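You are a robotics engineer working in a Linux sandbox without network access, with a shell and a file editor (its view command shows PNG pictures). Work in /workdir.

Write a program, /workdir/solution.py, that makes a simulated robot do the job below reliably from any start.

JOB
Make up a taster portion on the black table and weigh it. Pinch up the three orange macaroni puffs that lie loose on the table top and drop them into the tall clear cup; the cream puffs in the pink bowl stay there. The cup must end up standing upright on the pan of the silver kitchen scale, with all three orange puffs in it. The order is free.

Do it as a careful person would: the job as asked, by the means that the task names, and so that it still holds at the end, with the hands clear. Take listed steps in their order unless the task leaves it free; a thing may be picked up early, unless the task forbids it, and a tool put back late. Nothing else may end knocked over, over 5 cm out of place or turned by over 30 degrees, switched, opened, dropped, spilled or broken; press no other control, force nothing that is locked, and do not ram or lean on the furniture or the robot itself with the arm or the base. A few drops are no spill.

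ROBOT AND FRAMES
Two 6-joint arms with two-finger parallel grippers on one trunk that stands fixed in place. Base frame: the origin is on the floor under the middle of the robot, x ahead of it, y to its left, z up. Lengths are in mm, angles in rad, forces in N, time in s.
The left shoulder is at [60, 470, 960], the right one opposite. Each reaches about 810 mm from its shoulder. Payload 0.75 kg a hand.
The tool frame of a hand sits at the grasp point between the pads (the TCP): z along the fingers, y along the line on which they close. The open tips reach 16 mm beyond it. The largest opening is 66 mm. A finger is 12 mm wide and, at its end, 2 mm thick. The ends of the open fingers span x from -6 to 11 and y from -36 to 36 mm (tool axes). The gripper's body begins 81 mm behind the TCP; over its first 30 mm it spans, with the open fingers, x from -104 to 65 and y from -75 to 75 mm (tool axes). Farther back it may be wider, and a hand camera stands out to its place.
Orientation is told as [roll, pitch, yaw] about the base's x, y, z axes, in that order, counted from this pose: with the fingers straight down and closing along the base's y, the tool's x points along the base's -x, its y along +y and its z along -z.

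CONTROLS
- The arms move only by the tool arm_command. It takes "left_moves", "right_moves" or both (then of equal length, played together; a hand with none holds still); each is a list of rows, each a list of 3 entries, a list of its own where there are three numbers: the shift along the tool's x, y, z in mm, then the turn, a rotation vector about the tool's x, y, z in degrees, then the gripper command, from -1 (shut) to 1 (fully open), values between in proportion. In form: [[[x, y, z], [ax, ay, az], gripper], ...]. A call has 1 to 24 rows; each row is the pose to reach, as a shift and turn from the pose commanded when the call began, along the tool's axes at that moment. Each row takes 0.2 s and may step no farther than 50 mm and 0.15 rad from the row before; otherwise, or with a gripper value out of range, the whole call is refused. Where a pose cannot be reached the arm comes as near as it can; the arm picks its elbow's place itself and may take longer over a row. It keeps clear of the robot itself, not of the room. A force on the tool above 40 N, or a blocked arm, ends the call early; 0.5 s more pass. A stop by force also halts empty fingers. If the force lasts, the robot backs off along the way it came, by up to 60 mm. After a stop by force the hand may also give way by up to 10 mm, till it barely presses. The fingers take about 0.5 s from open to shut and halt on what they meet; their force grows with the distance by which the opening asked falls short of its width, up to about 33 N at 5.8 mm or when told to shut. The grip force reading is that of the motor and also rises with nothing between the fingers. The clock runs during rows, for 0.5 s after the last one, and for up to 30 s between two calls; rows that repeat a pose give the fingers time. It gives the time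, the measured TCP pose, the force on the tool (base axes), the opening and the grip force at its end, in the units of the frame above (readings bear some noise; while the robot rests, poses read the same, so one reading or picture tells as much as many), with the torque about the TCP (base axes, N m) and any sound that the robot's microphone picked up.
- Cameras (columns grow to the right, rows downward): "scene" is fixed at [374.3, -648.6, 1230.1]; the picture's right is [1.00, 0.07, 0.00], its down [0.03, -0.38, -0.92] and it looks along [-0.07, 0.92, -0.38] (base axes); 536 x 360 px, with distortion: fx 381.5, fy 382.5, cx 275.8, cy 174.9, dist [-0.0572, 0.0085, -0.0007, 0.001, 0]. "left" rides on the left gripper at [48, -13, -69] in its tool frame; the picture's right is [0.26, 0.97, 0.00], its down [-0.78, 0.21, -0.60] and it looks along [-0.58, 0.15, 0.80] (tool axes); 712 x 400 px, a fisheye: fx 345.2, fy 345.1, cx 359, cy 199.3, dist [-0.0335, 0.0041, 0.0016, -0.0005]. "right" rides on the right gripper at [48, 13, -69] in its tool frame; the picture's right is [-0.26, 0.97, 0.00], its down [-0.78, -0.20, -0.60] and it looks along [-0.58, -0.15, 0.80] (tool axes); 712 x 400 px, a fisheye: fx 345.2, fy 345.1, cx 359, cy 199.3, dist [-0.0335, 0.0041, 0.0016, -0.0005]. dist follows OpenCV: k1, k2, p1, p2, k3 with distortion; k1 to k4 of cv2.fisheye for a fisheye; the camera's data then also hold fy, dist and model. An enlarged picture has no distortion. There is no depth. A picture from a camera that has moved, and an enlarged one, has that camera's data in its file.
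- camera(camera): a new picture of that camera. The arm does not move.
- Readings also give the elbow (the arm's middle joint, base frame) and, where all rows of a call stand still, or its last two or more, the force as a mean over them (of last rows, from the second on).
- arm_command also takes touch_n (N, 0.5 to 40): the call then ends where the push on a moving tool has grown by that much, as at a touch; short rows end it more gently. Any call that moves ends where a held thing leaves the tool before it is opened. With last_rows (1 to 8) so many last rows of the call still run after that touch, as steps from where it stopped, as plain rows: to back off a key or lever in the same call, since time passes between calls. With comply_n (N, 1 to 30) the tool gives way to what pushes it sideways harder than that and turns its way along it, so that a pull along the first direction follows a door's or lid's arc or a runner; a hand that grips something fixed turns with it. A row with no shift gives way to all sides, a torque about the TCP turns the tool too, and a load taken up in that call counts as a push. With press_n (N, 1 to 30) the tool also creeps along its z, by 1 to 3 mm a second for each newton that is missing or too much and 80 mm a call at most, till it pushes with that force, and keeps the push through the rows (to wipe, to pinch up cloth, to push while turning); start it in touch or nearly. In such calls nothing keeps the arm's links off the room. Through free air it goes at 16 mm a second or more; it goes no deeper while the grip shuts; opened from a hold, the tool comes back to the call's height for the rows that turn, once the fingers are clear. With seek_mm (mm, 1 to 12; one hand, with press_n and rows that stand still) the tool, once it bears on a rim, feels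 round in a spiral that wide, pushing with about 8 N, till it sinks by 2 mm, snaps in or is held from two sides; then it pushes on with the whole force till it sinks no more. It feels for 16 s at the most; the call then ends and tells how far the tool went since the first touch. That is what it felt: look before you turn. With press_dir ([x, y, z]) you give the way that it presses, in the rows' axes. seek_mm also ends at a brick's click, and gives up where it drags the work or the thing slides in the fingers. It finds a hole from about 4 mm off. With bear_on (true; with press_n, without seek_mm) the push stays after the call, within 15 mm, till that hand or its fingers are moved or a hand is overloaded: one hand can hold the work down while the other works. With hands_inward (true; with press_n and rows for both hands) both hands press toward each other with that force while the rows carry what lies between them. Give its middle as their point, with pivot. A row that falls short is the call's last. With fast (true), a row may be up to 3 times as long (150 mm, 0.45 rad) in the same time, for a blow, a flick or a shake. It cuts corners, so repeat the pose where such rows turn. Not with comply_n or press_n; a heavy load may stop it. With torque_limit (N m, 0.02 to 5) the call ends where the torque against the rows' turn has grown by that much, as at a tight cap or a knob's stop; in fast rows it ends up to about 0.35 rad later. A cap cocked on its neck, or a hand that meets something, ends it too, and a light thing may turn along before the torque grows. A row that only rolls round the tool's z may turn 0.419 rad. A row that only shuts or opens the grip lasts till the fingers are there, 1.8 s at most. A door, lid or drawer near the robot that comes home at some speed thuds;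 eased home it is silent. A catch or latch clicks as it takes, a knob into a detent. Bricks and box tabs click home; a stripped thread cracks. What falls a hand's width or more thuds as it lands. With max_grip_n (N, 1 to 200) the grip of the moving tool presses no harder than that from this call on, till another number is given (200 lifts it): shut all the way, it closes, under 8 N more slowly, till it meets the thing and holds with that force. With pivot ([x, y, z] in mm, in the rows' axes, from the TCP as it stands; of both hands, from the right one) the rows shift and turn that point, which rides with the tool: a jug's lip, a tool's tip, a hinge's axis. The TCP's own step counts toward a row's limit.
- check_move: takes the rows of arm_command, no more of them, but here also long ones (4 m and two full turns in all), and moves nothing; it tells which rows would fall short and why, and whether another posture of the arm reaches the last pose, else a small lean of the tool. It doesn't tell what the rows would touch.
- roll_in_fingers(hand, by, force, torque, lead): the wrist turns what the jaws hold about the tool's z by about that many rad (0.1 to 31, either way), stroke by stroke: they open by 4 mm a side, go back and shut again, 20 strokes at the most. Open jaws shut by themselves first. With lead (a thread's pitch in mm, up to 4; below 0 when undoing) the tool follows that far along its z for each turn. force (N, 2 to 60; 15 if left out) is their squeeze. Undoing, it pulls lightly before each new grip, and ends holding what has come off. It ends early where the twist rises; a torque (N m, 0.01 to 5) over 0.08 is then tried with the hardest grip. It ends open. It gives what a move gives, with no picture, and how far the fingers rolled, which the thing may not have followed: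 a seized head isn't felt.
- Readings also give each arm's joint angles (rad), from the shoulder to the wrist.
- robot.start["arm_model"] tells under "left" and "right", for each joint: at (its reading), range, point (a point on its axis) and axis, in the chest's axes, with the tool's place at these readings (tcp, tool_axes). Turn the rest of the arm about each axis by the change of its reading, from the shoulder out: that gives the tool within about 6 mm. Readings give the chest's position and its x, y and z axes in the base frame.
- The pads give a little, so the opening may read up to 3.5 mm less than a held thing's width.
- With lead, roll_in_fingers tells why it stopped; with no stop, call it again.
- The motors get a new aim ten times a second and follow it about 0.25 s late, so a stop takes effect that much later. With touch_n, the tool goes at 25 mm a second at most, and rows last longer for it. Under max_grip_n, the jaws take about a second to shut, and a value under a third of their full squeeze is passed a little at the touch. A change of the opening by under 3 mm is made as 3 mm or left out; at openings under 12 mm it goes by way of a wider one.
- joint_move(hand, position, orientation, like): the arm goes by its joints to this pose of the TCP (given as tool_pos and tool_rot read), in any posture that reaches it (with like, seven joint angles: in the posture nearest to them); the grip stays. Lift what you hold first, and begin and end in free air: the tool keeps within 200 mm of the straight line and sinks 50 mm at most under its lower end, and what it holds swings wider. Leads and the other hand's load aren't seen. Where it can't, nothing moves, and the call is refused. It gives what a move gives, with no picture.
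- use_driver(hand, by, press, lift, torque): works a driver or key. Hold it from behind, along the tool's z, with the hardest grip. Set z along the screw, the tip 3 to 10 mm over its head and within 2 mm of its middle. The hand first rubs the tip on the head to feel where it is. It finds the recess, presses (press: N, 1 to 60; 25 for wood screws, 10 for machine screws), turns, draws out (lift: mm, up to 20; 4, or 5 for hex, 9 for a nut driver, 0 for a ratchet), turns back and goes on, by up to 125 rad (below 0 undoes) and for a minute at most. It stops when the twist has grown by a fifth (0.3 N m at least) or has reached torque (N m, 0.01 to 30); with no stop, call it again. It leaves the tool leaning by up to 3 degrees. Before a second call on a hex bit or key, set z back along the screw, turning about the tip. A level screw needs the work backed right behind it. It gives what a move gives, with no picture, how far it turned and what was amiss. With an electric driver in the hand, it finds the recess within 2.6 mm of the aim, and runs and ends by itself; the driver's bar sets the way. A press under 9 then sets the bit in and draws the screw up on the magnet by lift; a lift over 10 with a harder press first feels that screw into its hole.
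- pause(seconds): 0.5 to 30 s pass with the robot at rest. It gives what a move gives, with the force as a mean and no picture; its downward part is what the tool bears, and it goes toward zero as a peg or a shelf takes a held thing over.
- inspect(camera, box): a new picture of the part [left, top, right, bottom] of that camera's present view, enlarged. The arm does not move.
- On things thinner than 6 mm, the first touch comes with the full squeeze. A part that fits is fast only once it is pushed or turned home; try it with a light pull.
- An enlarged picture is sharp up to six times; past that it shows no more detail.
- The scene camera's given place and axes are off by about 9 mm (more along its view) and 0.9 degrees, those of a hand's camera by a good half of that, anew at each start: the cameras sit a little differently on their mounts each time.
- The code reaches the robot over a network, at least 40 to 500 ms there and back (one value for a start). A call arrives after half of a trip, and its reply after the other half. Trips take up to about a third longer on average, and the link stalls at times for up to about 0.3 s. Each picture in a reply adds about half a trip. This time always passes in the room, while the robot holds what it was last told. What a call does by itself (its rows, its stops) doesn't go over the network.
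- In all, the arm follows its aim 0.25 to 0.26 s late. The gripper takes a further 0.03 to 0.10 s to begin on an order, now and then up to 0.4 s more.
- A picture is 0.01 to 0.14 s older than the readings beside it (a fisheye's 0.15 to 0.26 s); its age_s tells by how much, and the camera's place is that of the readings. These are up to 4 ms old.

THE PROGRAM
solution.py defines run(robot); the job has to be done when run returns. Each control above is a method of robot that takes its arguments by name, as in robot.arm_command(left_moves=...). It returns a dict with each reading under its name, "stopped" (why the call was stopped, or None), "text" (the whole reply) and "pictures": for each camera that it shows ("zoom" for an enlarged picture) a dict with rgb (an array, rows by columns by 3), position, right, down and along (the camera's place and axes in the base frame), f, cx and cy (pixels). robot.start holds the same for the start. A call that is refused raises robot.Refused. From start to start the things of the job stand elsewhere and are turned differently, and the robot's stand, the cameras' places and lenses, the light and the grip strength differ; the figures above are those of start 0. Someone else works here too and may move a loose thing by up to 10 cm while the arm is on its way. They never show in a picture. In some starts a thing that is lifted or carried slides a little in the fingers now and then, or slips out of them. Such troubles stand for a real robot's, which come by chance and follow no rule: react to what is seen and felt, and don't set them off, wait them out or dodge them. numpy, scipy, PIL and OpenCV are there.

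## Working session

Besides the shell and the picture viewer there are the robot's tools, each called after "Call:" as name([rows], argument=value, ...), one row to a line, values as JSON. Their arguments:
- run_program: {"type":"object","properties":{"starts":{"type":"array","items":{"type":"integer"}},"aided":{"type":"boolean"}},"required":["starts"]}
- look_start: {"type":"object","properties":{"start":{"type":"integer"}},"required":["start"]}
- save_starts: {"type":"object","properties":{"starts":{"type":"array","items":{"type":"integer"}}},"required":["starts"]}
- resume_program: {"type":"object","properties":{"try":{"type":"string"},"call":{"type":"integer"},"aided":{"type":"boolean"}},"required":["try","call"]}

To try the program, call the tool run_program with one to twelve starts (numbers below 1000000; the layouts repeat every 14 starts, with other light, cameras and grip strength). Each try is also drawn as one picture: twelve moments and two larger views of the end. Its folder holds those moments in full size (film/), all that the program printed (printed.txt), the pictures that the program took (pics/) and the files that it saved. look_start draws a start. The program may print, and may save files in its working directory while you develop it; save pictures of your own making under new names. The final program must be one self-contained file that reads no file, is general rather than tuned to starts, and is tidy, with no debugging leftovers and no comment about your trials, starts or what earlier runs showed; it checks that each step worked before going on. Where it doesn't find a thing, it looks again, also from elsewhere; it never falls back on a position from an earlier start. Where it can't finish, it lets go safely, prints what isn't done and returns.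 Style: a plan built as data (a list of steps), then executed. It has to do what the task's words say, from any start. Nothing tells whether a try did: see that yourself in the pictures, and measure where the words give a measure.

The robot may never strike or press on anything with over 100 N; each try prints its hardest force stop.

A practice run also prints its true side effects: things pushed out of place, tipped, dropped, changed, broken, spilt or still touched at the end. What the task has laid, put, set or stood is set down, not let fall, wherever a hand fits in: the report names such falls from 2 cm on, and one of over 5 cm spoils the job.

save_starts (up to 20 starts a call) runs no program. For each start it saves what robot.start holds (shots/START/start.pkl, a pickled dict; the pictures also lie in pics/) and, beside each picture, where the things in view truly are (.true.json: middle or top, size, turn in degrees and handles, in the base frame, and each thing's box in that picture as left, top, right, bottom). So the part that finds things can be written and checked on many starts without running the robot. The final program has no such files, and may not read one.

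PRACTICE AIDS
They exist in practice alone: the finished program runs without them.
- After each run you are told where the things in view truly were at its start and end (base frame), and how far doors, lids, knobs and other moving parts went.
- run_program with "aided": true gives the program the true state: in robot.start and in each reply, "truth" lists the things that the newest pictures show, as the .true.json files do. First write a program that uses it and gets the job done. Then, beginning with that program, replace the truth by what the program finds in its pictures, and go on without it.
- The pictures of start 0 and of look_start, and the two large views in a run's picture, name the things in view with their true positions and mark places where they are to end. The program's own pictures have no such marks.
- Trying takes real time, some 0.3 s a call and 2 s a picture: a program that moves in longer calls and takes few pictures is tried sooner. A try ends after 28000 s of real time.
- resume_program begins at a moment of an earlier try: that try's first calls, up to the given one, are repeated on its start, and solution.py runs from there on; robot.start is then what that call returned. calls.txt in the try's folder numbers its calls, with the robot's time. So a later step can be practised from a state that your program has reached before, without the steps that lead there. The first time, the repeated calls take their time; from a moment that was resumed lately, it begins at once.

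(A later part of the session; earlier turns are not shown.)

```bash
cd /workdir && cat src/20_calib.py src/30_see.py src/rec.py /tmp/body.py dev/lib.py dev/fake.py
```

```text
# ---------------------------------------------------------------- calibration

def features(view):
    """Rays (camera axes) and descriptors of the picture's SIFT features."""
    grey = 255 * (view.rgb.mean(2) / 255) ** 0.6
    grey = cv2.resize(grey, None, fx=1.5, fy=1.5, interpolation=cv2.INTER_CUBIC)
    free = cv2.resize(view.free().astype(np.uint8), grey.shape[::-1], interpolation=cv2.INTER_NEAREST)
    sift = cv2.SIFT_create(2500, contrastThreshold=0.01, enable_precise_upscale=True)
    keys, words = sift.detectAndCompute(np.clip(grey, 0, 255).astype(np.uint8), free)
    if len(keys) < 2:
        return np.zeros((0, 3)), np.zeros((0, 128), np.float32)
    pixels = (np.array([key.pt for key in keys]) + 0.5) / 1.5 - 0.5
    return view.local_rays(pixels), np.sqrt(words / (words.sum(1, keepdims=True) + 1e-6))


def epipolar_miss(rays_a, rays_b, baseline):
    """The angle by which pairs of rays fail to meet."""
    na, nb = np.cross(baseline, rays_a), np.cross(baseline, rays_b)
    return (na * rays_b).sum(-1) / np.sqrt((na ** 2).sum(-1) + (nb ** 2).sum(-1) + 1e-9)


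class Calibration:
    """Finds both arms' joint offsets and camera mounts from features shared by their pictures."""

    SPREAD = np.tile(np.r_[np.radians([1.5, 1.5, 1.5, 3, 3, 3]), 5, 4, 8, np.radians([0.35] * 3)], 2)
    WOBBLE = np.r_[0.4, 0.4, 0.4, np.radians([0.08] * 3)]

    def __init__(self, arms):
        self.arms, self.views, self.features, self.matches = arms, [], [], []
        self.fitted = False

    def add(self, view):
        rays, words = features(view)
        for i, (other, (other_rays, other_words)) in enumerate(zip(self.views, self.features)):
            baseline = view.pos - other.pos
            if np.linalg.norm(baseline) < 25 or min(len(rays), len(other_rays)) < 20:
                continue
            likeness = words @ other_words.T
            best = likeness.argmax(1)
            distance = np.sqrt(np.maximum(2 - 2 * np.partition(likeness, -2, axis=1)[:, -2:], 0))
            a, b = other_rays[best] @ other.rot.T, rays @ view.rot.T
            good = ((distance[:, 1] < 0.8 * distance[:, 0]) & (likeness.argmax(0)[best] == np.arange(len(best)))
                    & (np.abs(epipolar_miss(a, b, unit(baseline))) < (0.02 if self.fitted else 0.16))
                    & (np.linalg.norm(other_rays[best] - rays, axis=1) > 0.01))
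            if good.sum() >= 10:
                self.matches.append((i, len(self.views), best[good], np.flatnonzero(good)))
        self.views.append(view)
        self.features.append((rays, words))

    def poses(self, values):
        by_hand = dict(zip(HANDS, values.reshape(2, 2, 6)))
        placed = [view.placed(*by_hand[view.arm.hand]) for view in self.views]
        return np.array([p for p, _ in placed]), np.array([r for _, r in placed])

    def fit(self):
        """Adjust the arms' calibration; gives the number of feature pairs that agree with it."""
        if not self.matches:
            return 0
        first = np.concatenate([np.full(len(a), i) for i, _, a, _ in self.matches])
        second = np.concatenate([np.full(len(b), j) for _, j, _, b in self.matches])
        rays_a = np.concatenate([self.features[i][0][a] for i, _, a, _ in self.matches])
        rays_b = np.concatenate([self.features[j][0][b] for _, j, _, b in self.matches])
        count = len(self.views)
        values = np.concatenate([np.r_[self.arms[h].offset, self.arms[h].mount] for h in HANDS])
        wobble = np.zeros((count, 6))
        prior = np.r_[self.SPREAD, np.tile(self.WOBBLE, count)] ** -2.0
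        widths = [2, 1, 0.7, 0.7] if self.fitted else [30, 20, 12, 8, 5, 3, 2, 1.5, 1, 0.7, 0.7, 0.7, 0.7]
        for stage, width in enumerate(np.array(widths) / 345):
            pos, rot = self.poses(values)
            effect = np.zeros((count, 6, len(prior)))
            for k, nudge in enumerate(np.diag(self.SPREAD * 1e-3)):
                p, r = self.poses(values + nudge)
                effect[:, :, k] = np.c_[p - pos, turn_vector(r @ rot.transpose(0, 2, 1))] / nudge[k]
            if width < 2.5 / 345:
                effect[:, :, 24:] = np.eye(6 * count).reshape(count, 6, -1)
            pos, rot = pos + wobble[:, :3], Rotation.from_rotvec(wobble[:, 3:]).as_matrix() @ rot
            a, b = np.einsum("nij,nj->ni", rot[first], rays_a), np.einsum("nij,nj->ni", rot[second], rays_b)
            baseline = pos[second] - pos[first]
            along = unit(baseline)
            miss = epipolar_miss(a, b, along)
            size = np.sqrt((np.cross(along, a) ** 2).sum(1) + (np.cross(along, b) ** 2).sum(1) + 1e-9)[:, None]
            normal = np.cross(a, b)
            by_shift = (normal - along * (normal * along).sum(1, keepdims=True)) / size
            by_shift /= np.linalg.norm(baseline, axis=1, keepdims=True)
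            slopes = np.c_[-by_shift, np.cross(a, np.cross(b, along)) / size,
                           by_shift, np.cross(b, np.cross(along, a)) / size]
            weight = 1 / (1 + (miss / width) ** 2) ** 2 / (1.5 * width) ** 2
            columns = np.c_[6 * first[:, None] + np.arange(6), 6 * second[:, None] + np.arange(6)]
            jac = sparse.csr_matrix((slopes.ravel(), columns.ravel(), 12 * np.arange(len(miss) + 1)),
                                    shape=(len(miss), 6 * count))
            effect = effect.reshape(6 * count, -1)
            hessian = effect.T @ (jac.T @ jac.multiply(weight[:, None])).toarray() @ effect + np.diag(prior)
            gradient = effect.T @ (jac.T @ (weight * miss)) + prior * np.r_[values, wobble.ravel()]
            step = np.linalg.solve(hessian, -gradient)
            values, wobble = values + step[:24], wobble + step[24:].reshape(count, 6)
        self.sd=np.sqrt(np.diag(np.linalg.inv(hessian)))[:24]; self.wobble=wobble; self.miss=miss
        for hand, (offset, mount) in zip(HANDS, values.reshape(2, 2, 6)):
            self.arms[hand].offset, self.arms[hand].mount = offset, mount
        for view in self.views:
            view.update()
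        self.fitted = True
        return int((np.abs(miss) < 1 / 345).sum())


# ---------------------------------------------------------------- finding the things

PUFF_HEIGHT = 16.0
PUFF_AREA = 270.0                        # of its outline, in square mm
CUP_HEIGHT = 149.0
CUP_FOOT_RADIUS, CUP_TOP_RADIUS = 26.0, 43.3
CUP_RINGS = [(149.0, 44.2), (128.7, 42.3)]   # its white rings: height and radius
SCALE_SIZE = (170.0, 220.0, 18.0)


def lookup(image, pixels):
    """Bilinear samples of an image; zero outside it."""
    flat = pixels.reshape(-1, 2).astype(np.float32)
    padded = np.pad(flat, ((0, -len(flat) % 1024), (0, 0))).reshape(-1, 1024, 2)
    values = cv2.remap(image, padded, None, cv2.INTER_LINEAR)
    return values.reshape(-1, *image.shape[2:])[:len(flat)].reshape(*pixels.shape[:-1], *image.shape[2:])


def orange_spots(view):
    """Round, lone orange spots: for each its ray and the distance at which a puff looks that large."""
    r, g, b = cv2.GaussianBlur(view.rgb.astype(np.float32), (0, 0), 0.8).transpose(2, 0, 1)
    warmth = r - b
    warm = (warmth > 0.3 * r + 8) & (r > 1.08 * g) & (g > b + 0.2 * warmth)
    tinted = (r - g > 0.2 * r + 8) | warm
    free = view.free(0.5)
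    free[[0, -1]] = free[:, [0, -1]] = False
    count, labels, stats, _ = cv2.connectedComponentsWithStats(warm.astype(np.uint8))
    spots = []
    for i in np.flatnonzero((stats[1:, 4] > 20) & (stats[1:, 4] < 9000)) + 1:
        x, y, w, h = stats[i, :4]
        box = np.s_[max(y - 12, 0):y + h + 12, max(x - 12, 0):x + w + 12]
        blob = labels[box] == i
        blob &= warmth[box] > 0.4 * np.percentile(warmth[box][blob], 70)
        hull = cv2.convexHull(np.argwhere(blob)[:, ::-1].astype(np.int32))
        solid = cv2.fillConvexPoly(np.zeros(blob.shape, np.uint8), hull, 1)
        around = (cv2.dilate(solid, np.ones((13, 13))) > 0) & (cv2.dilate(solid, np.ones((7, 7))) == 0)
        if blob.sum() < max(15, 0.6 * solid.sum()) or not around.any() or tinted[box][around].mean() > 0.3:
            continue
        pixels = np.argwhere(solid)[:, ::-1] + [box[1].start, box[0].start]
        rays = view.rays(pixels)
        spread = np.sqrt(np.maximum(np.linalg.eigvalsh(np.cov(rays.T))[1:], 1e-12))
        if spread[1] < 1.55 * spread[0] and free[box][solid > 0].all():
            spots.append((unit(rays.mean(0)), np.sqrt(PUFF_AREA / (4 * np.pi * spread.prod()))))
    return spots


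class Cup:
    """The cup's pose: the middle of its foot and its axis."""

    def __init__(self, foot, axis=UP):
        self.foot, self.axis = np.array(foot, float), unit(axis)
        self.top = self.foot + CUP_HEIGHT * self.axis
        self.tilt = angle_between(self.axis, UP)

    def spokes(self, count):
        first = unit(np.cross(self.axis, np.eye(3)[np.abs(self.axis).argmin()]))
        angle = np.linspace(0, 2 * np.pi, count, endpoint=False)[:, None]
        return np.cos(angle) * first + np.sin(angle) * np.cross(self.axis, first)

    def circles(self, count=72):
        """Points and tangents of the two rings and of the foot's edge."""
        spokes = self.spokes(count)
        points = [self.foot + z * self.axis + r * spokes for z, r in CUP_RINGS + [(1.0, CUP_FOOT_RADIUS)]]
        return np.array(points), np.cross(self.axis, spokes)


def cup_evidence(view, cup, reach):
    """How well the cup's circles show at offsets across them, up to reach (mm)."""
    if not hasattr(view, 'layers'):
        r, g, b = cv2.GaussianBlur(view.rgb.astype(np.float32), (0, 0), 0.7).transpose(2, 0, 1)
        view.layers = np.dstack([np.log((r + g + b) / 3 + 20), cv2.GaussianBlur((r - g) / (r + g + 30), (0, 0), 0.7), view.free(1.0)]).astype(np.float32)
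    points, tangents = cup.circles()
    across = unit(np.cross(points - view.pos, tangents))
    across *= np.sign((across * (points - points.mean(1, keepdims=True))).sum(-1, keepdims=True))
    gap = 6
    offsets = 0.5 * np.arange(-round(2 * reach) - gap, round(2 * reach) + gap + 1)
    samples = lookup(view.layers, view.project(points[:, :, None] + across[:, :, None] * offsets[:, None]))
    inner, middle, outer = samples[:, :, :-2 * gap], samples[:, :, gap:-gap], samples[:, :, 2 * gap:]
    seen = np.minimum(inner[..., 2], outer[..., 2]) > 0.99
    a, m, b = inner[:2, ..., 0], middle[:2, ..., 0], outer[:2, ..., 0]
    ridge = np.maximum(m - np.maximum(a, b), 0.7 * (np.minimum(a, b) - m))
    edge = (samples[2:, :, gap - 3:-gap - 3, 1] - samples[2:, :, gap + 3:3 - gap, 1])
    strength = np.tanh(np.maximum(np.concatenate([ridge / 0.15, edge / 0.04]), 0))
    return points, across, offsets[gap:-gap], strength * seen, seen


def cup_score(views, cup):
    """The share of the cup's visible circles that the pictures bear out."""
    found = [cup_evidence(view, cup, 1.0)[3:] for view in views]
    return sum(s.max(-1).sum() for s, _ in found) / (sum(v.any(-1).sum() for _, v in found) + 30)


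def refine_cup(views, cup, upright, reaches=(7, 5, 3.5, 2.5, 2, 1.5)):
    """Move the cup till its circles lie on what the pictures show."""
    for reach in reaches:
        slopes, misses, weights = [], [], []
        for view in views:
            points, across, offsets, strength, _ = cup_evidence(view, cup, reach)
            rated = (strength * np.exp(-0.5 * (offsets / reach) ** 2)) ** 4
            near = np.abs(offsets - offsets[rated.argmax(-1)][..., None]) <= 1.5
            misses.append(((strength ** 2 * near * offsets).sum(-1) / ((strength ** 2 * near).sum(-1) + 1e-9)).ravel())
            slopes.append(np.concatenate([across, np.cross(points - cup.top, across)], -1).reshape(-1, 6))
            weights.append(((strength * near).max(-1) ** 2 * (150 / np.linalg.norm(points - view.pos, axis=-1))).ravel())
        slopes, misses, weights = map(np.concatenate, (slopes, misses, weights))
        damping = np.diag([0.3] * 3 + [1e12 if upright else 300.0] * 3)
        step = np.zeros(6)
        for _ in range(4):
            trust = weights / (1 + ((misses - slopes @ step) / (0.35 * reach)) ** 2)
            step = np.linalg.solve(slopes.T @ (slopes * trust[:, None]) + damping, slopes.T @ (trust * misses))
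        axis = turn(step[3:]) @ cup.axis
        cup = Cup(cup.top + step[:3] - CUP_HEIGHT * axis, axis)
    return cup


class Recorder:
    def __init__(self, robot):
        self._r=robot; self.start=robot.start; self.Refused=robot.Refused; self.log=[]
    def __getattr__(self,name):
        def f(**kw):
            r=getattr(self._r,name)(**kw); self.log.append((name,kw,r)); return r
        return f
    def save(self):
        import pickle; pickle.dump((self.start,self.log),open('log.pkl','wb'))
SURVEY=[(300,130,1040,0,0,0),(250,60,1000,-35,-5,15),(300,30,1000,25,25,0),(380,-20,1000,65,35,0),(390,160,1000,105,5,15),(370,180,1000,150,15,20),(330,220,1000,50,-18,0),(260,230,1080,10,10,-25)]
def go(robot):
    link=Link(robot); arms={h:Arm(link,h) for h in HANDS}; L,R=arms['left'],arms['right']; C=Calibration(arms)
    out=open('notes.txt','w')
    def note(*a): print(len(robot.log),*[np.round(x,1) if isinstance(x,(np.ndarray,float)) else x for x in a],file=out,flush=True)
    def tr(name): return [t for t in link.state['truth'] if t['name']==name and t['centre'][1]<300]
    def look(a):
        return View(a,link.call('camera',camera=a.hand)['pictures'][a.hand])
    def show(tag,name): note(tag,[(t['centre'],t['tilt']) for t in tr(name)])
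    for a in arms.values(): a.anchor(); C.add(View(a,robot.start['pictures'][a.hand]))
    park=lambda a:(np.array([280,a.side*330,1100.]),attitude(-a.side*20,0))
    cup0=np.array(tr('clear cup')[0]['centre']); puffs=[np.array(t['centre']) for t in tr('macaroni puff')]; pan=np.array([t for t in link.state['truth'] if t['name']=='kitchen scale pan'][0]['top'])
    R.move(park(R))
    for a in (L,R):
        for x,y,z,yaw,tilt,bank in SURVEY:
            a.move((np.array([x,a.side*y,z],float),attitude(-a.side*yaw,tilt,-a.side*bank))); C.add(look(a))
        a.move(park(a))
    note('cal',C.fit())
    cup=refine_cup(C.views,Cup(cup0-[0,0,75]),True); note('cup',cup.foot,cup_score(C.views,cup)); dz=cup.foot[2]-720
    def ok(a,p,r):
        q=a.solve(p,r,a.home); return q is not None and q[2]>0.85 and abs(q[4])>0.25
    def grasp(cup,phi,th):
        n=np.array([np.cos(phi),np.sin(phi),0]); s=np.radians(6.6); w=-UP*np.cos(s)-n*np.sin(s); m=n*np.cos(s)-UP*np.sin(s)
        t=np.cross(UP,n); t*=np.sign(t@(cup.foot-L.shoulder)); th=np.radians(th)
        z=w*np.cos(th)+t*np.sin(th); x=w*np.sin(th)-t*np.cos(th); r=np.c_[x,np.cross(z,x),z]
        return cup.top+CUP_TOP_RADIUS*n+10*w-r@[3.3,0,3],r
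    az=np.arctan2(*(cup.foot-L.shoulder)[1::-1])
    phi,th=next((phi,th) for th in range(0,60,5) for phi in [az-np.radians(130)] if ok(L,grasp(cup,phi,th)[0]+35*UP,grasp(cup,phi,th)[1]))
    note('grasp',th); p,r=grasp(cup,phi,th)
    R.move((np.array([320,-110,960.]),attitude(55,22)))
    L.opening=45; L.move((p+[-60,30,110],r),(p+[-25,12,60],r)); v=look(L); show('hover','clear cup')
    c=np.array(tr('clear cup')[0]['centre'])
    if np.linalg.norm(c-cup0)>3: cup=Cup(cup.foot+c-cup0); note('MOVED'); phi,th=next((phi,th) for th in range(0,60,5) for phi in [az-np.radians(130)] if ok(L,grasp(cup,phi,th)[0]+35*UP,grasp(cup,phi,th)[1])); cup0=c
    cup=refine_cup([v],cup,True); note('cup',cup.foot,cup_score([v],cup))
    p,r=grasp(cup,phi,th); L.move((p+35*UP,r)); v=look(L); show('hover2','clear cup')
    cup=refine_cup([v],cup,True); note('cup',cup.foot,cup_score([v],cup))
    p,r=grasp(cup,phi,th); L.move((p,r),step=12,within=2); note('down',L.pose()[0]-p); look(L); show('down','clear cup')
    note('w',L.grip(0,6,wait=1),L.reading('gripper_force')); L.send([L.command]*4,max_grip_n=6); note('w',L.reading('grip_width'),L.reading('gripper_force')); look(L);look(R); show('gripped','clear cup')
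    L.options={'max_grip_n':6}
    p=L.pose()[0]; L.move((p+30*UP,r),step=10); look(L);look(R); show('lifted','clear cup'); note(L.reading('grip_width'),L.reading('gripper_force'))
    p2=p+pan+[0,0,dz]-cup.foot
    L.move((p2+12*UP,r),step=14); look(L);look(R); show('carried','clear cup'); note(L.reading('grip_width'),L.reading('gripper_force'))
    L.move((p2-2*UP,r),step=5); look(L);look(R); show('set','clear cup'); note(L.pose()[0]-p2,L.reading('ft_force'))
    L.grip(30); look(L); show('opened','clear cup')
    L.move((p2+60*UP,r)); look(L); show('left','clear cup'); L.opening=66; L.move((np.array([330,300,1040.]),attitude(-70,-5)))
    v=[look(L),look(R)]; c=np.array(tr('clear cup')[0]['centre']); cup=refine_cup(v,Cup(c-[0,0,75-dz]),True); note('cup',cup.foot,cup_score(v,cup))
    for P in puffs:
        P=P+[0,0,dz]; az=np.degrees(np.arctan2(*(P-R.shoulder)[1::-1])); yaw=az if P[0]<420 or P[1]>-60 else 10
        tilt=next(t for t in range(15 if P[0]<330 else 25,60,5) if ok(R,P-attitude(yaw,t)@[3,0,12]+70*UP,attitude(yaw,t))); r=attitude(yaw,tilt)
        at=lambda P,h:(P-r@[3.3,0,12.5]+h*UP,r)
        R.opening=36; R.move((np.r_[at(P,0)[0][:2]*[.9,1]-[0,30],950],r),at(P,70))
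        for h in (25,0):
            v=look(R); show('puffs','macaroni puff'); sp=[(v.pos+d*(P[2]-v.pos[2])/d[2],dist) for d,dist in orange_spots(v)]
            if sp:
                Q,dist=min(sp,key=lambda s:np.linalg.norm(s[0]-P)); note('seen',Q,Q-P,dist,np.linalg.norm(Q-v.pos))
                if np.linalg.norm(Q-P)<110: P=Q
            else: note('not seen')
            R.move(at(P,h),step=12,within=2)
        note('down',R.pose()[0]-at(P,0)[0],R.reading('ft_force')); look(R)
        note('w',R.grip(0,4,wait=1),R.reading('gripper_force')); R.send([R.command]*3); note('w',R.reading('grip_width'),R.reading('gripper_force'))
        try:
            R.move(at(P,50)); look(R); note('w',R.reading('grip_width'),R.reading('gripper_force')); show('lifted','macaroni puff')
            az=np.degrees(np.arctan2(*(cup.top-R.shoulder)[1::-1])); tilt=next(t for t in range(15,70,3) if ok(R,cup.top-attitude(az,t)@[3,0,12]+35*UP,attitude(az,t))); r2=attitude(az,tilt)
            d=cup.top-r2@[3.3,0,12.5]; R.move((np.r_[at(P,0)[0][:2]*[.9,1],930],r),(d+35*UP,r2),(d+14*UP,r2)); look(R);look(L); note('w',R.reading('grip_width'),tilt)
            R.grip(30); look(L); show('dropped','macaroni puff'); note(link.state['text'][-200:] if 'sound' in link.state['text'] else '')
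            R.move((d+35*UP,r2),(np.array([320,-60,960.]),r2))
        except Trouble as e:
            note(e,robot.log[-2][2]['text']); print(e); look(R); show('lost','macaroni puff'); R.opening=36; R.move((R.pose()[0]*[1,1,0]+950*UP,R.pose()[1]))
    look(L); look(R)
def run(robot):
    r=Recorder(robot)
    try: go(r)
    finally: r.save()
import pickle,sys,glob,time,types,numpy as np,cv2
from PIL import Image
np.set_printoptions(precision=2,suppress=True,linewidth=220)
S=types.ModuleType('S'); exec(compile(''.join(open(f).read() for f in sorted(glob.glob('/workdir/src/[0-9]*.py'))),'/workdir/all.py','exec'),S.__dict__)
open('/workdir/all.py','w').write(''.join(open(f).read() for f in sorted(glob.glob('/workdir/src/[0-9]*.py'))))
def load(run):
    st,log=pickle.load(open(f'/workdir/runs/{run}/log.pkl','rb'))
    link=S.Link(types.SimpleNamespace(start=st)); arms={h:S.Arm(link,h) for h in S.HANDS}
    views=[S.View(arms[h],st['pictures'][h]) for h in S.HANDS]
    for v in views: v.truth=st.get('truth'); v.call=0
    for n,(name,kw,r) in enumerate(log):
        link.state.update(r)
        if name=='camera' and kw['camera'] in arms:
            views.append(S.View(arms[kw['camera']],r['pictures'][kw['camera']])); views[-1].truth=r.get('truth'); views[-1].call=n+1
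    return st,log,arms,views
def sheet(ims,n,path='/tmp/a.png',scale=1):
    h,w=ims[0].shape[:2]; M=np.zeros((h*((len(ims)+n-1)//n),w*n,3),np.uint8)
    for i,m in enumerate(ims):
        if m.ndim==2: m=np.dstack([m]*3)
        M[h*(i//n):h*(i//n)+m.shape[0],w*(i%n):w*(i%n)+m.shape[1]]=np.clip(m,0,255)
    if scale!=1: M=cv2.resize(M,None,fx=scale,fy=scale,interpolation=cv2.INTER_AREA if scale<1 else cv2.INTER_CUBIC)
    Image.fromarray(M).save(path)
def calibrated(run,zmin=950):
    st,log,arms,views=load(run); C=S.Calibration(arms)
    for v in views:
        if v.tcp[2]>zmin: C.add(v)
    C.fit()
    for v in views: v.update()
    return st,log,arms,views,C
def sample(v,P):
    uv=v.project(P).astype(np.float32); return cv2.remap(v.rgb,uv[...,0],uv[...,1],cv2.INTER_LINEAR), cv2.remap(v.free().astype(np.uint8),uv[...,0],uv[...,1],cv2.INTER_NEAREST)>0
# kinematic stand-in for dry runs
import pickle,sys,numpy as np,json
sys.path.insert(0,'/workdir')
import solution as S
class Fake:
    class Refused(Exception): pass
    def __init__(s,n):
        s.start=pickle.load(open(f'/workdir/shots/{n}/start.pkl','rb')); s.st=dict(s.start)
        s.start['truth']=json.load(open(f'/workdir/shots/{n}/pics/000_scene.true.json'))['things']
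        l=S.Link(s); s.a={h:S.Arm(l,h) for h in S.HANDS}; s.q={h:s.a[h].joints() for h in S.HANDS}; s.rows=0
    def set(s,h,p,R):
        q=s.a[h].solve(p,R,s.q[h]); assert q is not None; s.q[h]=q
        assert (q>s.a[h].limits[:,0]).all() and (q<s.a[h].limits[:,1]).all(),q
        s.st[h+'_tool_pos']=p; s.st[h+'_tool_rot']=S.Rotation.from_matrix(R@S.FINGERS_DOWN).as_euler('xyz'); s.st[h+'_joint angles']=np.insert(q,2,0)
    def joint_move(s,hand,position,orientation,like):
        s.set(hand,np.array(position),S.Rotation.from_euler('xyz',orientation).as_matrix()@S.FINGERS_DOWN); return dict(s.st)
    def arm_command(s,**k):
        for h in S.HANDS:
            if h+'_moves' in k:
                p,R=s.a[h].chain(s.q[h])[:2]; d0=np.zeros(3);r0=np.eye(3)
                for d,w,g in k[h+'_moves']:
                    r=S.turn(np.radians(w)); assert np.linalg.norm(d-d0)<50 and np.linalg.norm(S.turn_vector(r@r0.T))<0.15,(d-d0,S.turn_vector(r@r0.T))
                    d0,r0=np.array(d),r; s.set(h,p+R@d0,R@r); s.rows+=1
        return dict(s.st)
    def camera(s,camera): return {'pictures':{camera:s.start['pictures'][camera]},'stopped':None}
if __name__=='__main__':
    import os; os.chdir('/tmp'); f=Fake(int(sys.argv[1])); S.run(f); print(f.rows*0.2)
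```

Call:
run_program(starts=[8,12,2,0], aided=true)

```text
start 8: the program ran to its end; ended at 204 s after 117 calls; force stops 0; side effects: none; picture: runs/007_start8/film.png
truly, at the start (base frame, mm): macaroni puff middle [326.0, -129.0, 728.0], turned 140.0 degrees; clear cup middle [637.0, 70.0, 795.0], turned 12.0 degrees; macaroni puff middle [283.0, -22.0, 728.0], turned -70.0 degrees; macaroni puff middle [444.0, -40.0, 728.0], turned -83.0 degrees; kitchen scale pan top [380.0, 148.0, 738.0], turned 0.0 degrees; kitchen scale middle [380.0, 130.0, 729.0], turned 0.0 degrees; fan rotor middle [577.0, -91.0, 825.0], turned to -0.0 degrees (shut 0.0, open 360.0); fan head middle [579.0, -93.0, 822.0], turned to 42.0 degrees (shut 0.0, open 60.0); clear tub middle [345.0, 308.0, 752.0], turned -89.0 degrees; zip bag middle [314.0, 302.0, 725.0]; zip bag middle [340.0, 308.0, 725.0]; kitchen scale tare button middle [435.0, 44.0, 739.0], slid to -0.0 (shut 0.0, open 2.0); zip bag middle [294.0, 314.0, 724.0]; zip bag middle [295.0, 318.0, 726.0]; zip bag middle [345.0, 320.0, 727.0]; zip bag middle [383.0, 323.0, 725.0]
truly, at the end (base frame, mm): macaroni puff middle [381.0, 126.0, 749.0], turned 26.0 degrees; clear cup middle [394.0, 135.0, 813.0], turned 2.0 degrees; macaroni puff middle [383.0, 145.0, 749.0], turned -15.0 degrees; macaroni puff middle [399.0, 141.0, 749.0], turned -82.0 degrees; kitchen scale pan top [380.0, 148.0, 738.0], turned 0.0 degrees; kitchen scale tare button middle [435.0, 44.0, 739.0], slid to -0.0 (shut 0.0, open 2.0); fan rotor middle [577.0, -91.0, 825.0], turned to -0.0 degrees (shut 0.0, open 360.0); fan head middle [579.0, -93.0, 822.0], turned to 42.0 degrees (shut 0.0, open 60.0); kitchen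 scale middle [380.0, 130.0, 729.0], turned 0.0 degrees; clear tub middle [345.0, 308.0, 752.0], turned -89.0 degrees; zip bag middle [340.0, 308.0, 725.0]; zip bag middle [345.0, 320.0, 727.0]; zip bag middle [314.0, 302.0, 725.0]; box front flap middle [612.0, 401.0, 927.0], turned to -0.0 degrees (shut 0.0, open 170.0); zip bag middle [295.0, 318.0, 726.0]; zip bag middle [294.0, 314.0, 724.0]
truly, parts that move: fan rotor turns from 0 (shut) to 360 (open) degrees: -0 at the start, -0 to -0 on the way, -0 at the end; fan head turns from 0 (shut) to 60 (open) degrees: 42 at the start, 42 to 42 on the way, 42 at the end; kitchen scale tare button slides from 0 (shut) to 2 (open) mm: -0 at the start, -0 to -0 on the way, -0 at the end; box front flap turns from 0 (shut) to 170 (open) degrees: -0 at the start, -0 to -0 on the way, -0 at the end; fan switch slides from 0 (shut) to 14 (open) mm: 0 at the start, 0 to 0 on the way, 0 at the end; box back flap turns from 0 (shut) to 170 (open) degrees: -0 at the start, -0 to -0 on the way, -0 at the end

start 12: the program crashed; ended at 143 s after 87 calls; force stops 0; side effects: none; picture: runs/007_start12/film.png
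truly, at the start (base frame, mm): macaroni puff middle [311.0, -83.0, 728.0], turned -65.0 degrees; clear cup middle [662.0, 149.0, 795.0], turned 136.0 degrees; macaroni puff middle [349.0, -91.0, 728.0], turned -179.0 degrees; macaroni puff middle [449.0, 7.0, 728.0], turned 166.0 degrees; kitchen scale pan top [380.0, 198.0, 738.0], turned 0.0 degrees; kitchen scale middle [380.0, 180.0, 729.0], turned 0.0 degrees; kitchen scale tare button middle [435.0, 94.0, 739.0], slid to -0.0 (shut 0.0, open 2.0); clear tub middle [345.0, 358.0, 752.0], turned -89.0 degrees; fan rotor middle [577.0, -41.0, 825.0], turned to -0.0 degrees (shut 0.0, open 360.0); zip bag middle [340.0, 358.0, 725.0]; zip bag middle [314.0, 352.0, 725.0]; fan head middle [579.0, -43.0, 822.0], turned to 42.0 degrees (shut 0.0, open 60.0); zip bag middle [294.0, 364.0, 724.0]; zip bag middle [295.0, 368.0, 726.0]; zip bag middle [345.0, 370.0, 727.0]; zip bag middle [383.0, 373.0, 725.0]
truly, at the end (base frame, mm): macaroni puff middle [380.0, 181.0, 749.0], turned 79.0 degrees; clear cup middle [379.0, 196.0, 813.0], turned 136.0 degrees; macaroni puff middle [349.0, -91.0, 728.0], turned -179.0 degrees; macaroni puff middle [449.0, 7.0, 728.0], turned 166.0 degrees; kitchen scale pan top [380.0, 198.0, 738.0], turned 0.0 degrees; kitchen scale tare button middle [435.0, 94.0, 739.0], slid to -0.0 (shut 0.0, open 2.0); fan rotor middle [577.0, -41.0, 825.0], turned to -0.0 degrees (shut 0.0, open 360.0); fan head middle [579.0, -43.0, 822.0], turned to 42.0 degrees (shut 0.0, open 60.0); clear tub middle [345.0, 358.0, 752.0], turned -89.0 degrees; kitchen scale middle [380.0, 180.0, 729.0], turned 0.0 degrees; zip bag middle [340.0, 358.0, 725.0]; zip bag middle [314.0, 352.0, 725.0]; zip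 bag middle [345.0, 370.0, 727.0]; zip bag middle [295.0, 368.0, 726.0]; zip bag middle [294.0, 364.0, 724.0]; zip bag middle [383.0, 373.0, 725.0]
truly, parts that move: kitchen scale tare button slides from 0 (shut) to 2 (open) mm: -0 at the start, -0 to -0 on the way, -0 at the end; fan rotor turns from 0 (shut) to 360 (open) degrees: -0 at the start, -0 to -0 on the way, -0 at the end; fan head turns from 0 (shut) to 60 (open) degrees: 42 at the start, 42 to 42 on the way, 42 at the end; box front flap turns from 0 (shut) to 170 (open) degrees: -0 at the start, -0 to -0 on the way, -0 at the end; fan switch slides from 0 (shut) to 14 (open) mm: 0 at the start, 0 to 0 on the way, 0 at the end; box back flap turns from 0 (shut) to 170 (open) degrees: -0 at the start, -0 to -0 on the way, -0 at the end
Traceback (most recent call last):
  File "solution.py", line 199, in call
    reply = getattr(self.robot, control)(**arguments)
  File "solution.py", line 493, in f
    r=getattr(self._r,name)(**kw); self.log.append((name,kw,r)); return r
Refused: row 1 steps farther than a row can; nothing moved

The above exception was the direct cause of the following exception:

Traceback (most recent call last):
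  File "solution.py", line 568, in run
    try: go(r)
         ~~^^^
  File "solution.py", line 554, in go
    R.move(at(P,h),step=12,within=2)
    ~~~~~~^^^^^^^^^^^^^^^^^^^^^^^^^^
  File "solution.py", line 179, in move
    self.send(rows + rows[-1:] * 2)
    ~~~~~~~~~^^^^^^^^^^^^^^^^^^^^^^
  File "solution.py", line 139, in send
    reply = self.link.call("arm_command", **{self.hand + "_moves": rows}, **options)
  File "solution.py", line 201, in call
    raise Trouble(f"{control} was refused: {refusal}") from refusal
<run_path>.Trouble: arm_command was refused: row 1 steps farther than a row can; nothing moved

start 2: the program crashed; ended at 172 s after 103 calls; force stops 0; side effects: none; picture: runs/007_start2/film.png
truly, at the start (base frame, mm): macaroni puff middle [302.0, -120.0, 728.0], turned 147.0 degrees; clear cup middle [598.0, 115.0, 795.0], turned -88.0 degrees; macaroni puff middle [336.0, -163.0, 728.0], turned 11.0 degrees; macaroni puff middle [447.0, -182.0, 728.0], turned -177.0 degrees; kitchen scale pan top [380.0, 98.0, 738.0], turned 0.0 degrees; kitchen scale middle [380.0, 80.0, 729.0], turned 0.0 degrees; clear tub middle [344.0, 258.0, 752.0], turned -89.0 degrees; zip bag middle [314.0, 252.0, 725.0]; kitchen scale tare button middle [435.0, -6.0, 739.0], slid to -0.0 (shut 0.0, open 2.0); zip bag middle [340.0, 258.0, 725.0]; zip bag middle [294.0, 264.0, 724.0]; zip bag middle [295.0, 268.0, 726.0]; fan rotor middle [577.0, -141.0, 825.0], turned to -0.0 degrees (shut 0.0, open 360.0); fan head middle [579.0, -143.0, 822.0], turned to 42.0 degrees (shut 0.0, open 60.0); zip bag middle [345.0, 270.0, 727.0]; zip bag middle [382.0, 273.0, 725.0]
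truly, at the end (base frame, mm): macaroni puff middle [395.0, 80.0, 750.0], turned 33.0 degrees; clear cup middle [396.0, 90.0, 813.0], turned -98.0 degrees; macaroni puff middle [379.0, -83.0, 728.0], turned -130.0 degrees; macaroni puff middle [447.0, -182.0, 728.0], turned -177.0 degrees; kitchen scale pan top [380.0, 98.0, 738.0], turned 0.0 degrees; kitchen scale tare button middle [435.0, -6.0, 739.0], slid to -0.0 (shut 0.0, open 2.0); fan rotor middle [577.0, -141.0, 825.0], turned to -0.0 degrees (shut 0.0, open 360.0); fan head middle [579.0, -143.0, 822.0], turned to 42.0 degrees (shut 0.0, open 60.0); clear tub middle [344.0, 258.0, 752.0], turned -89.0 degrees; box front flap middle [612.0, 351.0, 927.0], turned to -0.0 degrees (shut 0.0, open 170.0); kitchen scale middle [380.0, 80.0, 729.0], turned 0.0 degrees; zip bag middle [345.0, 270.0, 727.0]; zip bag middle [340.0, 258.0, 725.0]; zip bag middle [295.0, 268.0, 726.0]; zip bag middle [314.0, 252.0, 725.0]; zip bag middle [382.0, 273.0, 725.0]
truly, parts that move: kitchen scale tare button slides from 0 (shut) to 2 (open) mm: -0 at the start, -0 to -0 on the way, -0 at the end; fan rotor turns from 0 (shut) to 360 (open) degrees: -0 at the start, -0 to -0 on the way, -0 at the end; fan head turns from 0 (shut) to 60 (open) degrees: 42 at the start, 42 to 42 on the way, 42 at the end; box front flap turns from 0 (shut) to 170 (open) degrees: -0 at the start, -0 to -0 on the way, -0 at the end; box back flap turns from 0 (shut) to 170 (open) degrees: -0 at the start, -0 to -0 on the way, -0 at the end
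ot["refused"])
Refused: row 6 steps farther than a row can; nothing moved

The above exception was the direct cause of the following exception:

Traceback (most recent call last):
  File "solution.py", line 562, in go
    R.move((d+35*UP,r2),(np.array([320,-60,960.]),r2))
    ~~~~~~^^^^^^^^^^^^^^^^^^^^^^^^^^^^^^^^^^^^^^^^^^^^
  File "solution.py", line 179, in move
    self.send(rows + rows[-1:] * 2)
    ~~~~~~~~~^^^^^^^^^^^^^^^^^^^^^^
  File "solution.py", line 139, in send
    reply = self.link.call("arm_command", **{self.hand + "_moves": rows}, **options)
  File "solution.py", line 201, in call
    raise Trouble(f"{control} was refused: {refusal}") from refusal
<run_path>.Trouble: arm_command was refused: row 6 steps farther than a row can; nothing moved

During handling of the above exception, another exception occurred:

Traceback (most recent call last):
  File "solution.py", line 199, in call
    reply = getattr(self.robot, control)(**arguments)
  File "solution.py", line 493, in f
    r=getattr(self._r,name)(**kw); self.log.append((name,kw,r)); return r
Refused: row 7 steps farther than a row can; nothing moved

The above exception was the direct cause of the following exception:

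Traceback (most recent call last):
  File "solution.py", line 568, in run
    try: go(r)
         ~~^^^
  File "solution.py", line 564, in go
    note(e,robot.log[-2][2]['text']); print(e); look(R); show('lost','macaroni puff'); R.opening=36; R.move((R.pose()[0]*[1,1,0]+950*UP,R.pose()[1]))
                                                                                                     ~~~~~~^^^^^^^^^^^^^^^^^^^^^^^^^^^^^^^^^^^^^^^^^^
  File "solution.py", line 179, in move
    self.send(rows + rows[-1:] * 2)
    ~~~~~~~~~^^^^^^^^^^^^^^^^^^^^^^
  File "solution.py", line 139, in send
    reply = self.link.call("arm_command", **{self.hand + "_moves": rows}, **options)
  File "solution.py", line 201, in call
    raise Trouble(f"{control} was refused: {refusal}") from refusal
<run_path>.Trouble: arm_command was refused: row 7 steps farther than a row can; nothing moved

start 0: the program ran to its end; ended at 220 s after 121 calls; force stops 0; side effects: none; picture: runs/007_start0/film.png
truly, at the start (base frame, mm): macaroni puff middle [376.0, -105.0, 728.0], turned 100.0 degrees; clear cup middle [537.0, 96.0, 795.0], turned 55.0 degrees; macaroni puff middle [408.0, -52.0, 728.0], turned -98.0 degrees; macaroni puff middle [339.0, -35.0, 728.0], turned -12.0 degrees; kitchen scale pan top [380.0, 148.0, 738.0], turned 0.0 degrees; kitchen scale middle [380.0, 130.0, 729.0], turned 0.0 degrees; clear tub middle [344.0, 308.0, 752.0], turned -89.0 degrees; kitchen scale tare button middle [435.0, 44.0, 739.0], slid to -0.0 (shut 0.0, open 2.0); zip bag middle [340.0, 308.0, 725.0]; zip bag middle [314.0, 302.0, 725.0]; zip bag middle [294.0, 314.0, 724.0]; zip bag middle [295.0, 318.0, 726.0]; zip bag middle [345.0, 320.0, 727.0]; zip bag middle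 [382.0, 323.0, 725.0]; zip bag middle [390.0, 325.0, 724.0]; box front flap middle [612.0, 401.0, 927.0], turned to -0.0 degrees (shut 0.0, open 170.0)
truly, at the end (base frame, mm): macaroni puff middle [392.0, 152.0, 749.0], turned -169.0 degrees; clear cup middle [382.0, 145.0, 813.0], turned 51.0 degrees; macaroni puff middle [376.0, 159.0, 749.0], turned -66.0 degrees; macaroni puff middle [370.0, 143.0, 749.0], turned 105.0 degrees; kitchen scale pan top [380.0, 148.0, 738.0], turned 0.0 degrees; kitchen scale tare button middle [435.0, 44.0, 739.0], slid to -0.0 (shut 0.0, open 2.0); fan rotor middle [577.0, -91.0, 825.0], turned to -0.0 degrees (shut 0.0, open 360.0); fan head middle [579.0, -93.0, 822.0], turned to 42.0 degrees (shut 0.0, open 60.0); clear tub middle [344.0, 308.0, 752.0], turned -89.0 degrees; kitchen scale middle [380.0, 130.0, 729.0], turned 0.0 degrees; zip bag middle [340.0, 308.0, 725.0]; zip bag middle [345.0, 320.0, 727.0]; zip bag middle [314.0, 302.0, 725.0]; zip bag middle [295.0, 318.0, 726.0]; zip bag middle [294.0, 314.0, 724.0]; box front flap middle [612.0, 401.0, 927.0], turned to -0.0 degrees (shut 0.0, open 170.0)
truly, parts that move: kitchen scale tare button slides from 0 (shut) to 2 (open) mm: -0 at the start, -0 to -0 on the way, -0 at the end; box front flap turns from 0 (shut) to 170 (open) degrees: -0 at the start, -0 to -0 on the way, -0 at the end; fan rotor turns from 0 (shut) to 360 (open) degrees: -0 at the start, -0 to -0 on the way, -0 at the end; fan head turns from 0 (shut) to 60 (open) degrees: 42 at the start, 42 to 42 on the way, 42 at the end; fan switch slides from 0 (shut) to 14 (open) mm: 0 at the start, 0 to 0 on the way, 0 at the end
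```

```bash
cd /workdir && cat runs/007_start8/notes.txt; echo ======; cat runs/007_start0/notes.txt
```

```text
39 cal 3026
39 cup [635.4  68.7 718.8] 0.8
39 grasp 40
42 hover [([637.0, 70.0, 795.0], 0)]
42 cup [637.1  68.9 718.3] 0.8
44 hover2 [([637.0, 70.0, 795.0], 0)]
44 cup [636.9  68.7 718.6] 0.7
46 down [-0.4  0.4 -1.3]
47 down [([637.0, 70.0, 795.0], 0)]
48 w 3.6 7.3
49 w 3.6 7.3
51 gripped [([641.0, 67.0, 799.0], 7)]
54 lifted [([641.0, 67.0, 827.0], 7)]
54 3.6 7.4
57 carried [([385.0, 142.0, 824.0], 8)]
57 3.4 4.4
60 set [([386.0, 142.0, 816.0], 8)]
60 [ 1.2 -1.4  2.4] [1.2, -0.6, 7.0]
62 opened [([388.0, 138.0, 815.0], 5)]
64 left [([394.0, 134.0, 813.0], 0)]
67 cup [392.7 133.3 738.1] 0.7
69 puffs [([326.0, -129.0, 728.0], 0), ([283.0, -22.0, 728.0], 0), ([444.0, -40.0, 728.0], 0)]
69 seen [ 326.8 -127.9  726.8] [0.8 1.1 0. ] 170.7 162.7
71 puffs [([326.0, -129.0, 728.0], 0), ([283.0, -22.0, 728.0], 0), ([444.0, -40.0, 728.0], 0)]
71 seen [ 328.  -127.5  726.8] [1.2 0.4 0. ] 133.5 123.7
72 down [-0.7  0.3 -1.1] [-7.3, -7.7, 7.5]
74 w 13.5 4.9
75 w 13.5 4.9
77 w 13.5 5.2
77 lifted [([325.0, -129.0, 778.0], 0), ([283.0, -22.0, 728.0], 0), ([444.0, -40.0, 728.0], 0)]
80 w 13.5 39
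82 dropped [([390.0, 132.0, 749.0], 90), ([283.0, -22.0, 728.0], 0), ([444.0, -40.0, 728.0], 0)]
82 
85 puffs [([390.0, 132.0, 749.0], 90), ([283.0, -22.0, 728.0], 0), ([444.0, -40.0, 728.0], 0)]
85 seen [283.4 -20.9 726.8] [0.4 1.1 0. ] 175.5 162.0
87 puffs [([390.0, 132.0, 749.0], 90), ([283.0, -22.0, 728.0], 0), ([444.0, -40.0, 728.0], 0)]
87 not seen
88 down [-0.6 -0.  -0.5] [-2.0, -5.8, 6.6]
90 w 13.5 3.3
91 w 13.5 3.3
93 w 13.5 3.4
93 lifted [([390.0, 132.0, 749.0], 90), ([282.0, -22.0, 778.0], 0), ([444.0, -40.0, 728.0], 0)]
96 w 13.5 39
98 dropped [([384.0, 129.0, 749.0], 90), ([386.0, 146.0, 749.0], 90), ([444.0, -40.0, 728.0], 0)]
98 
101 puffs [([384.0, 129.0, 749.0], 90), ([386.0, 146.0, 749.0], 90), ([444.0, -40.0, 728.0], 0)]
101 seen [444.6 -38.9 726.8] [0.6 1.1 0. ] 168.3 154.7
103 puffs [([384.0, 129.0, 749.0], 90), ([386.0, 146.0, 749.0], 90), ([444.0, -40.0, 728.0], 0)]
103 seen [446.  -38.  726.8] [1.4 1.  0. ] 130.5 121.3
104 down [-0.9 -0.6 -1.6] [-9.4, -11.5, 6.8]
106 w 13.9 4.5
107 w 13.9 4.3
109 w 13.7 4.2
109 lifted [([384.0, 129.0, 749.0], 90), ([386.0, 146.0, 749.0], 90), ([443.0, -40.0, 778.0], 0)]
112 w 13.7 39
114 dropped [([381.0, 126.0, 749.0], 90), ([383.0, 145.0, 749.0], 90), ([399.0, 141.0, 749.0], 90)]
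114 
======
39 cal 2582
39 cup [535.9  98.8 721. ] 0.8
39 grasp 5
42 hover [([537.0, 96.0, 795.0], 0)]
42 cup [536.3  99.4 721.2] 0.7
44 hover2 [([537.0, 96.0, 795.0], 0)]
44 cup [536.6  99.5 721. ] 0.7
46 down [1.1 0.3 0.4]
47 down [([537.0, 96.0, 795.0], 0)]
48 w 2.5 7.5
49 w 2.5 7.8
51 gripped [([538.0, 94.0, 796.0], 1)]
54 lifted [([538.0, 94.0, 824.0], 1)]
54 2.5 7.6
57 carried [([382.0, 145.0, 824.0], 1)]
57 2.5 8.3
60 set [([381.0, 143.0, 814.0], 1)]
60 [-0.1 -0.4 -0.2] [2.1, -4.7, 11.2]
62 opened [([382.0, 144.0, 813.0], 0)]
64 left [([382.0, 144.0, 813.0], 0)]
67 cup [381.1 146.7 739.5] 0.7
69 puffs [([376.0, -105.0, 728.0], 0), ([408.0, -52.0, 728.0], 0), ([339.0, -35.0, 728.0], 0)]
69 seen [ 377.1 -101.5  729. ] [1.1 3.5 0. ] 161.7 151.9
71 puffs [([376.0, -105.0, 728.0], 0), ([408.0, -52.0, 728.0], 0), ([339.0, -35.0, 728.0], 0)]
71 seen [ 377.8 -101.6  729. ] [ 0.7 -0.1  0. ] 120.2 114.9
72 down [-0.9 -0.4 -1.5] [-9.1, -8.3, 6.3]
74 w 13.7 5.5
75 w 13.7 5.2
77 w 13.7 5.1
77 lifted [([376.0, -105.0, 778.0], 0), ([408.0, -52.0, 728.0], 0), ([339.0, -35.0, 728.0], 0)]
80 w 13.7 42
82 dropped [([383.0, 149.0, 749.0], 90), ([408.0, -52.0, 728.0], 0), ([339.0, -35.0, 728.0], 0)]
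82 
85 puffs [([383.0, 149.0, 749.0], 90), ([408.0, -52.0, 728.0], 0), ([339.0, -35.0, 728.0], 0)]
85 seen [408.4 -48.8 729. ] [0.4 3.2 0. ] 163.2 151.5
89 puffs [([383.0, 149.0, 749.0], 90), ([408.0, -52.0, 728.0], 0), ([339.0, -35.0, 728.0], 0)]
89 seen [409.7 -48.4 729. ] [1.2 0.3 0. ] 122.2 115.8
90 down [ 0.3 -0.1 -0.9] [-8.0, -8.5, 6.6]
92 w 14.6 3.3
93 w 14.6 3.5
95 w 14.6 3.2
95 lifted [([383.0, 149.0, 749.0], 90), ([408.0, -53.0, 778.0], 0), ([339.0, -35.0, 728.0], 0)]
98 w 14.6 42
100 dropped [([391.0, 151.0, 749.0], 90), ([372.0, 142.0, 749.0], 90), ([339.0, -35.0, 728.0], 0)]
100 
103 puffs [([391.0, 151.0, 749.0], 90), ([372.0, 142.0, 749.0], 90), ([339.0, -35.0, 728.0], 0)]
103 seen [339.2 -31.9 729. ] [0.2 3.1 0. ] 174.3 152.8
105 puffs [([391.0, 151.0, 749.0], 90), ([372.0, 142.0, 749.0], 90), ([339.0, -35.0, 728.0], 0)]
105 seen [341.2 -32.2 729. ] [ 2.  -0.3  0. ] 133.0 116.4
108 down [ 0.9  0.9 -0.1] [9.0, 13.7, -8.5]
110 w 14.6 4.1
111 w 14.6 4.2
113 w 14.6 4.3
113 lifted [([391.0, 151.0, 749.0], 90), ([372.0, 142.0, 749.0], 90), ([338.0, -36.0, 776.0], 1)]
116 w 14.6 42
118 dropped [([392.0, 152.0, 749.0], 90), ([376.0, 159.0, 749.0], 90), ([370.0, 143.0, 749.0], 90)]
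118 
```

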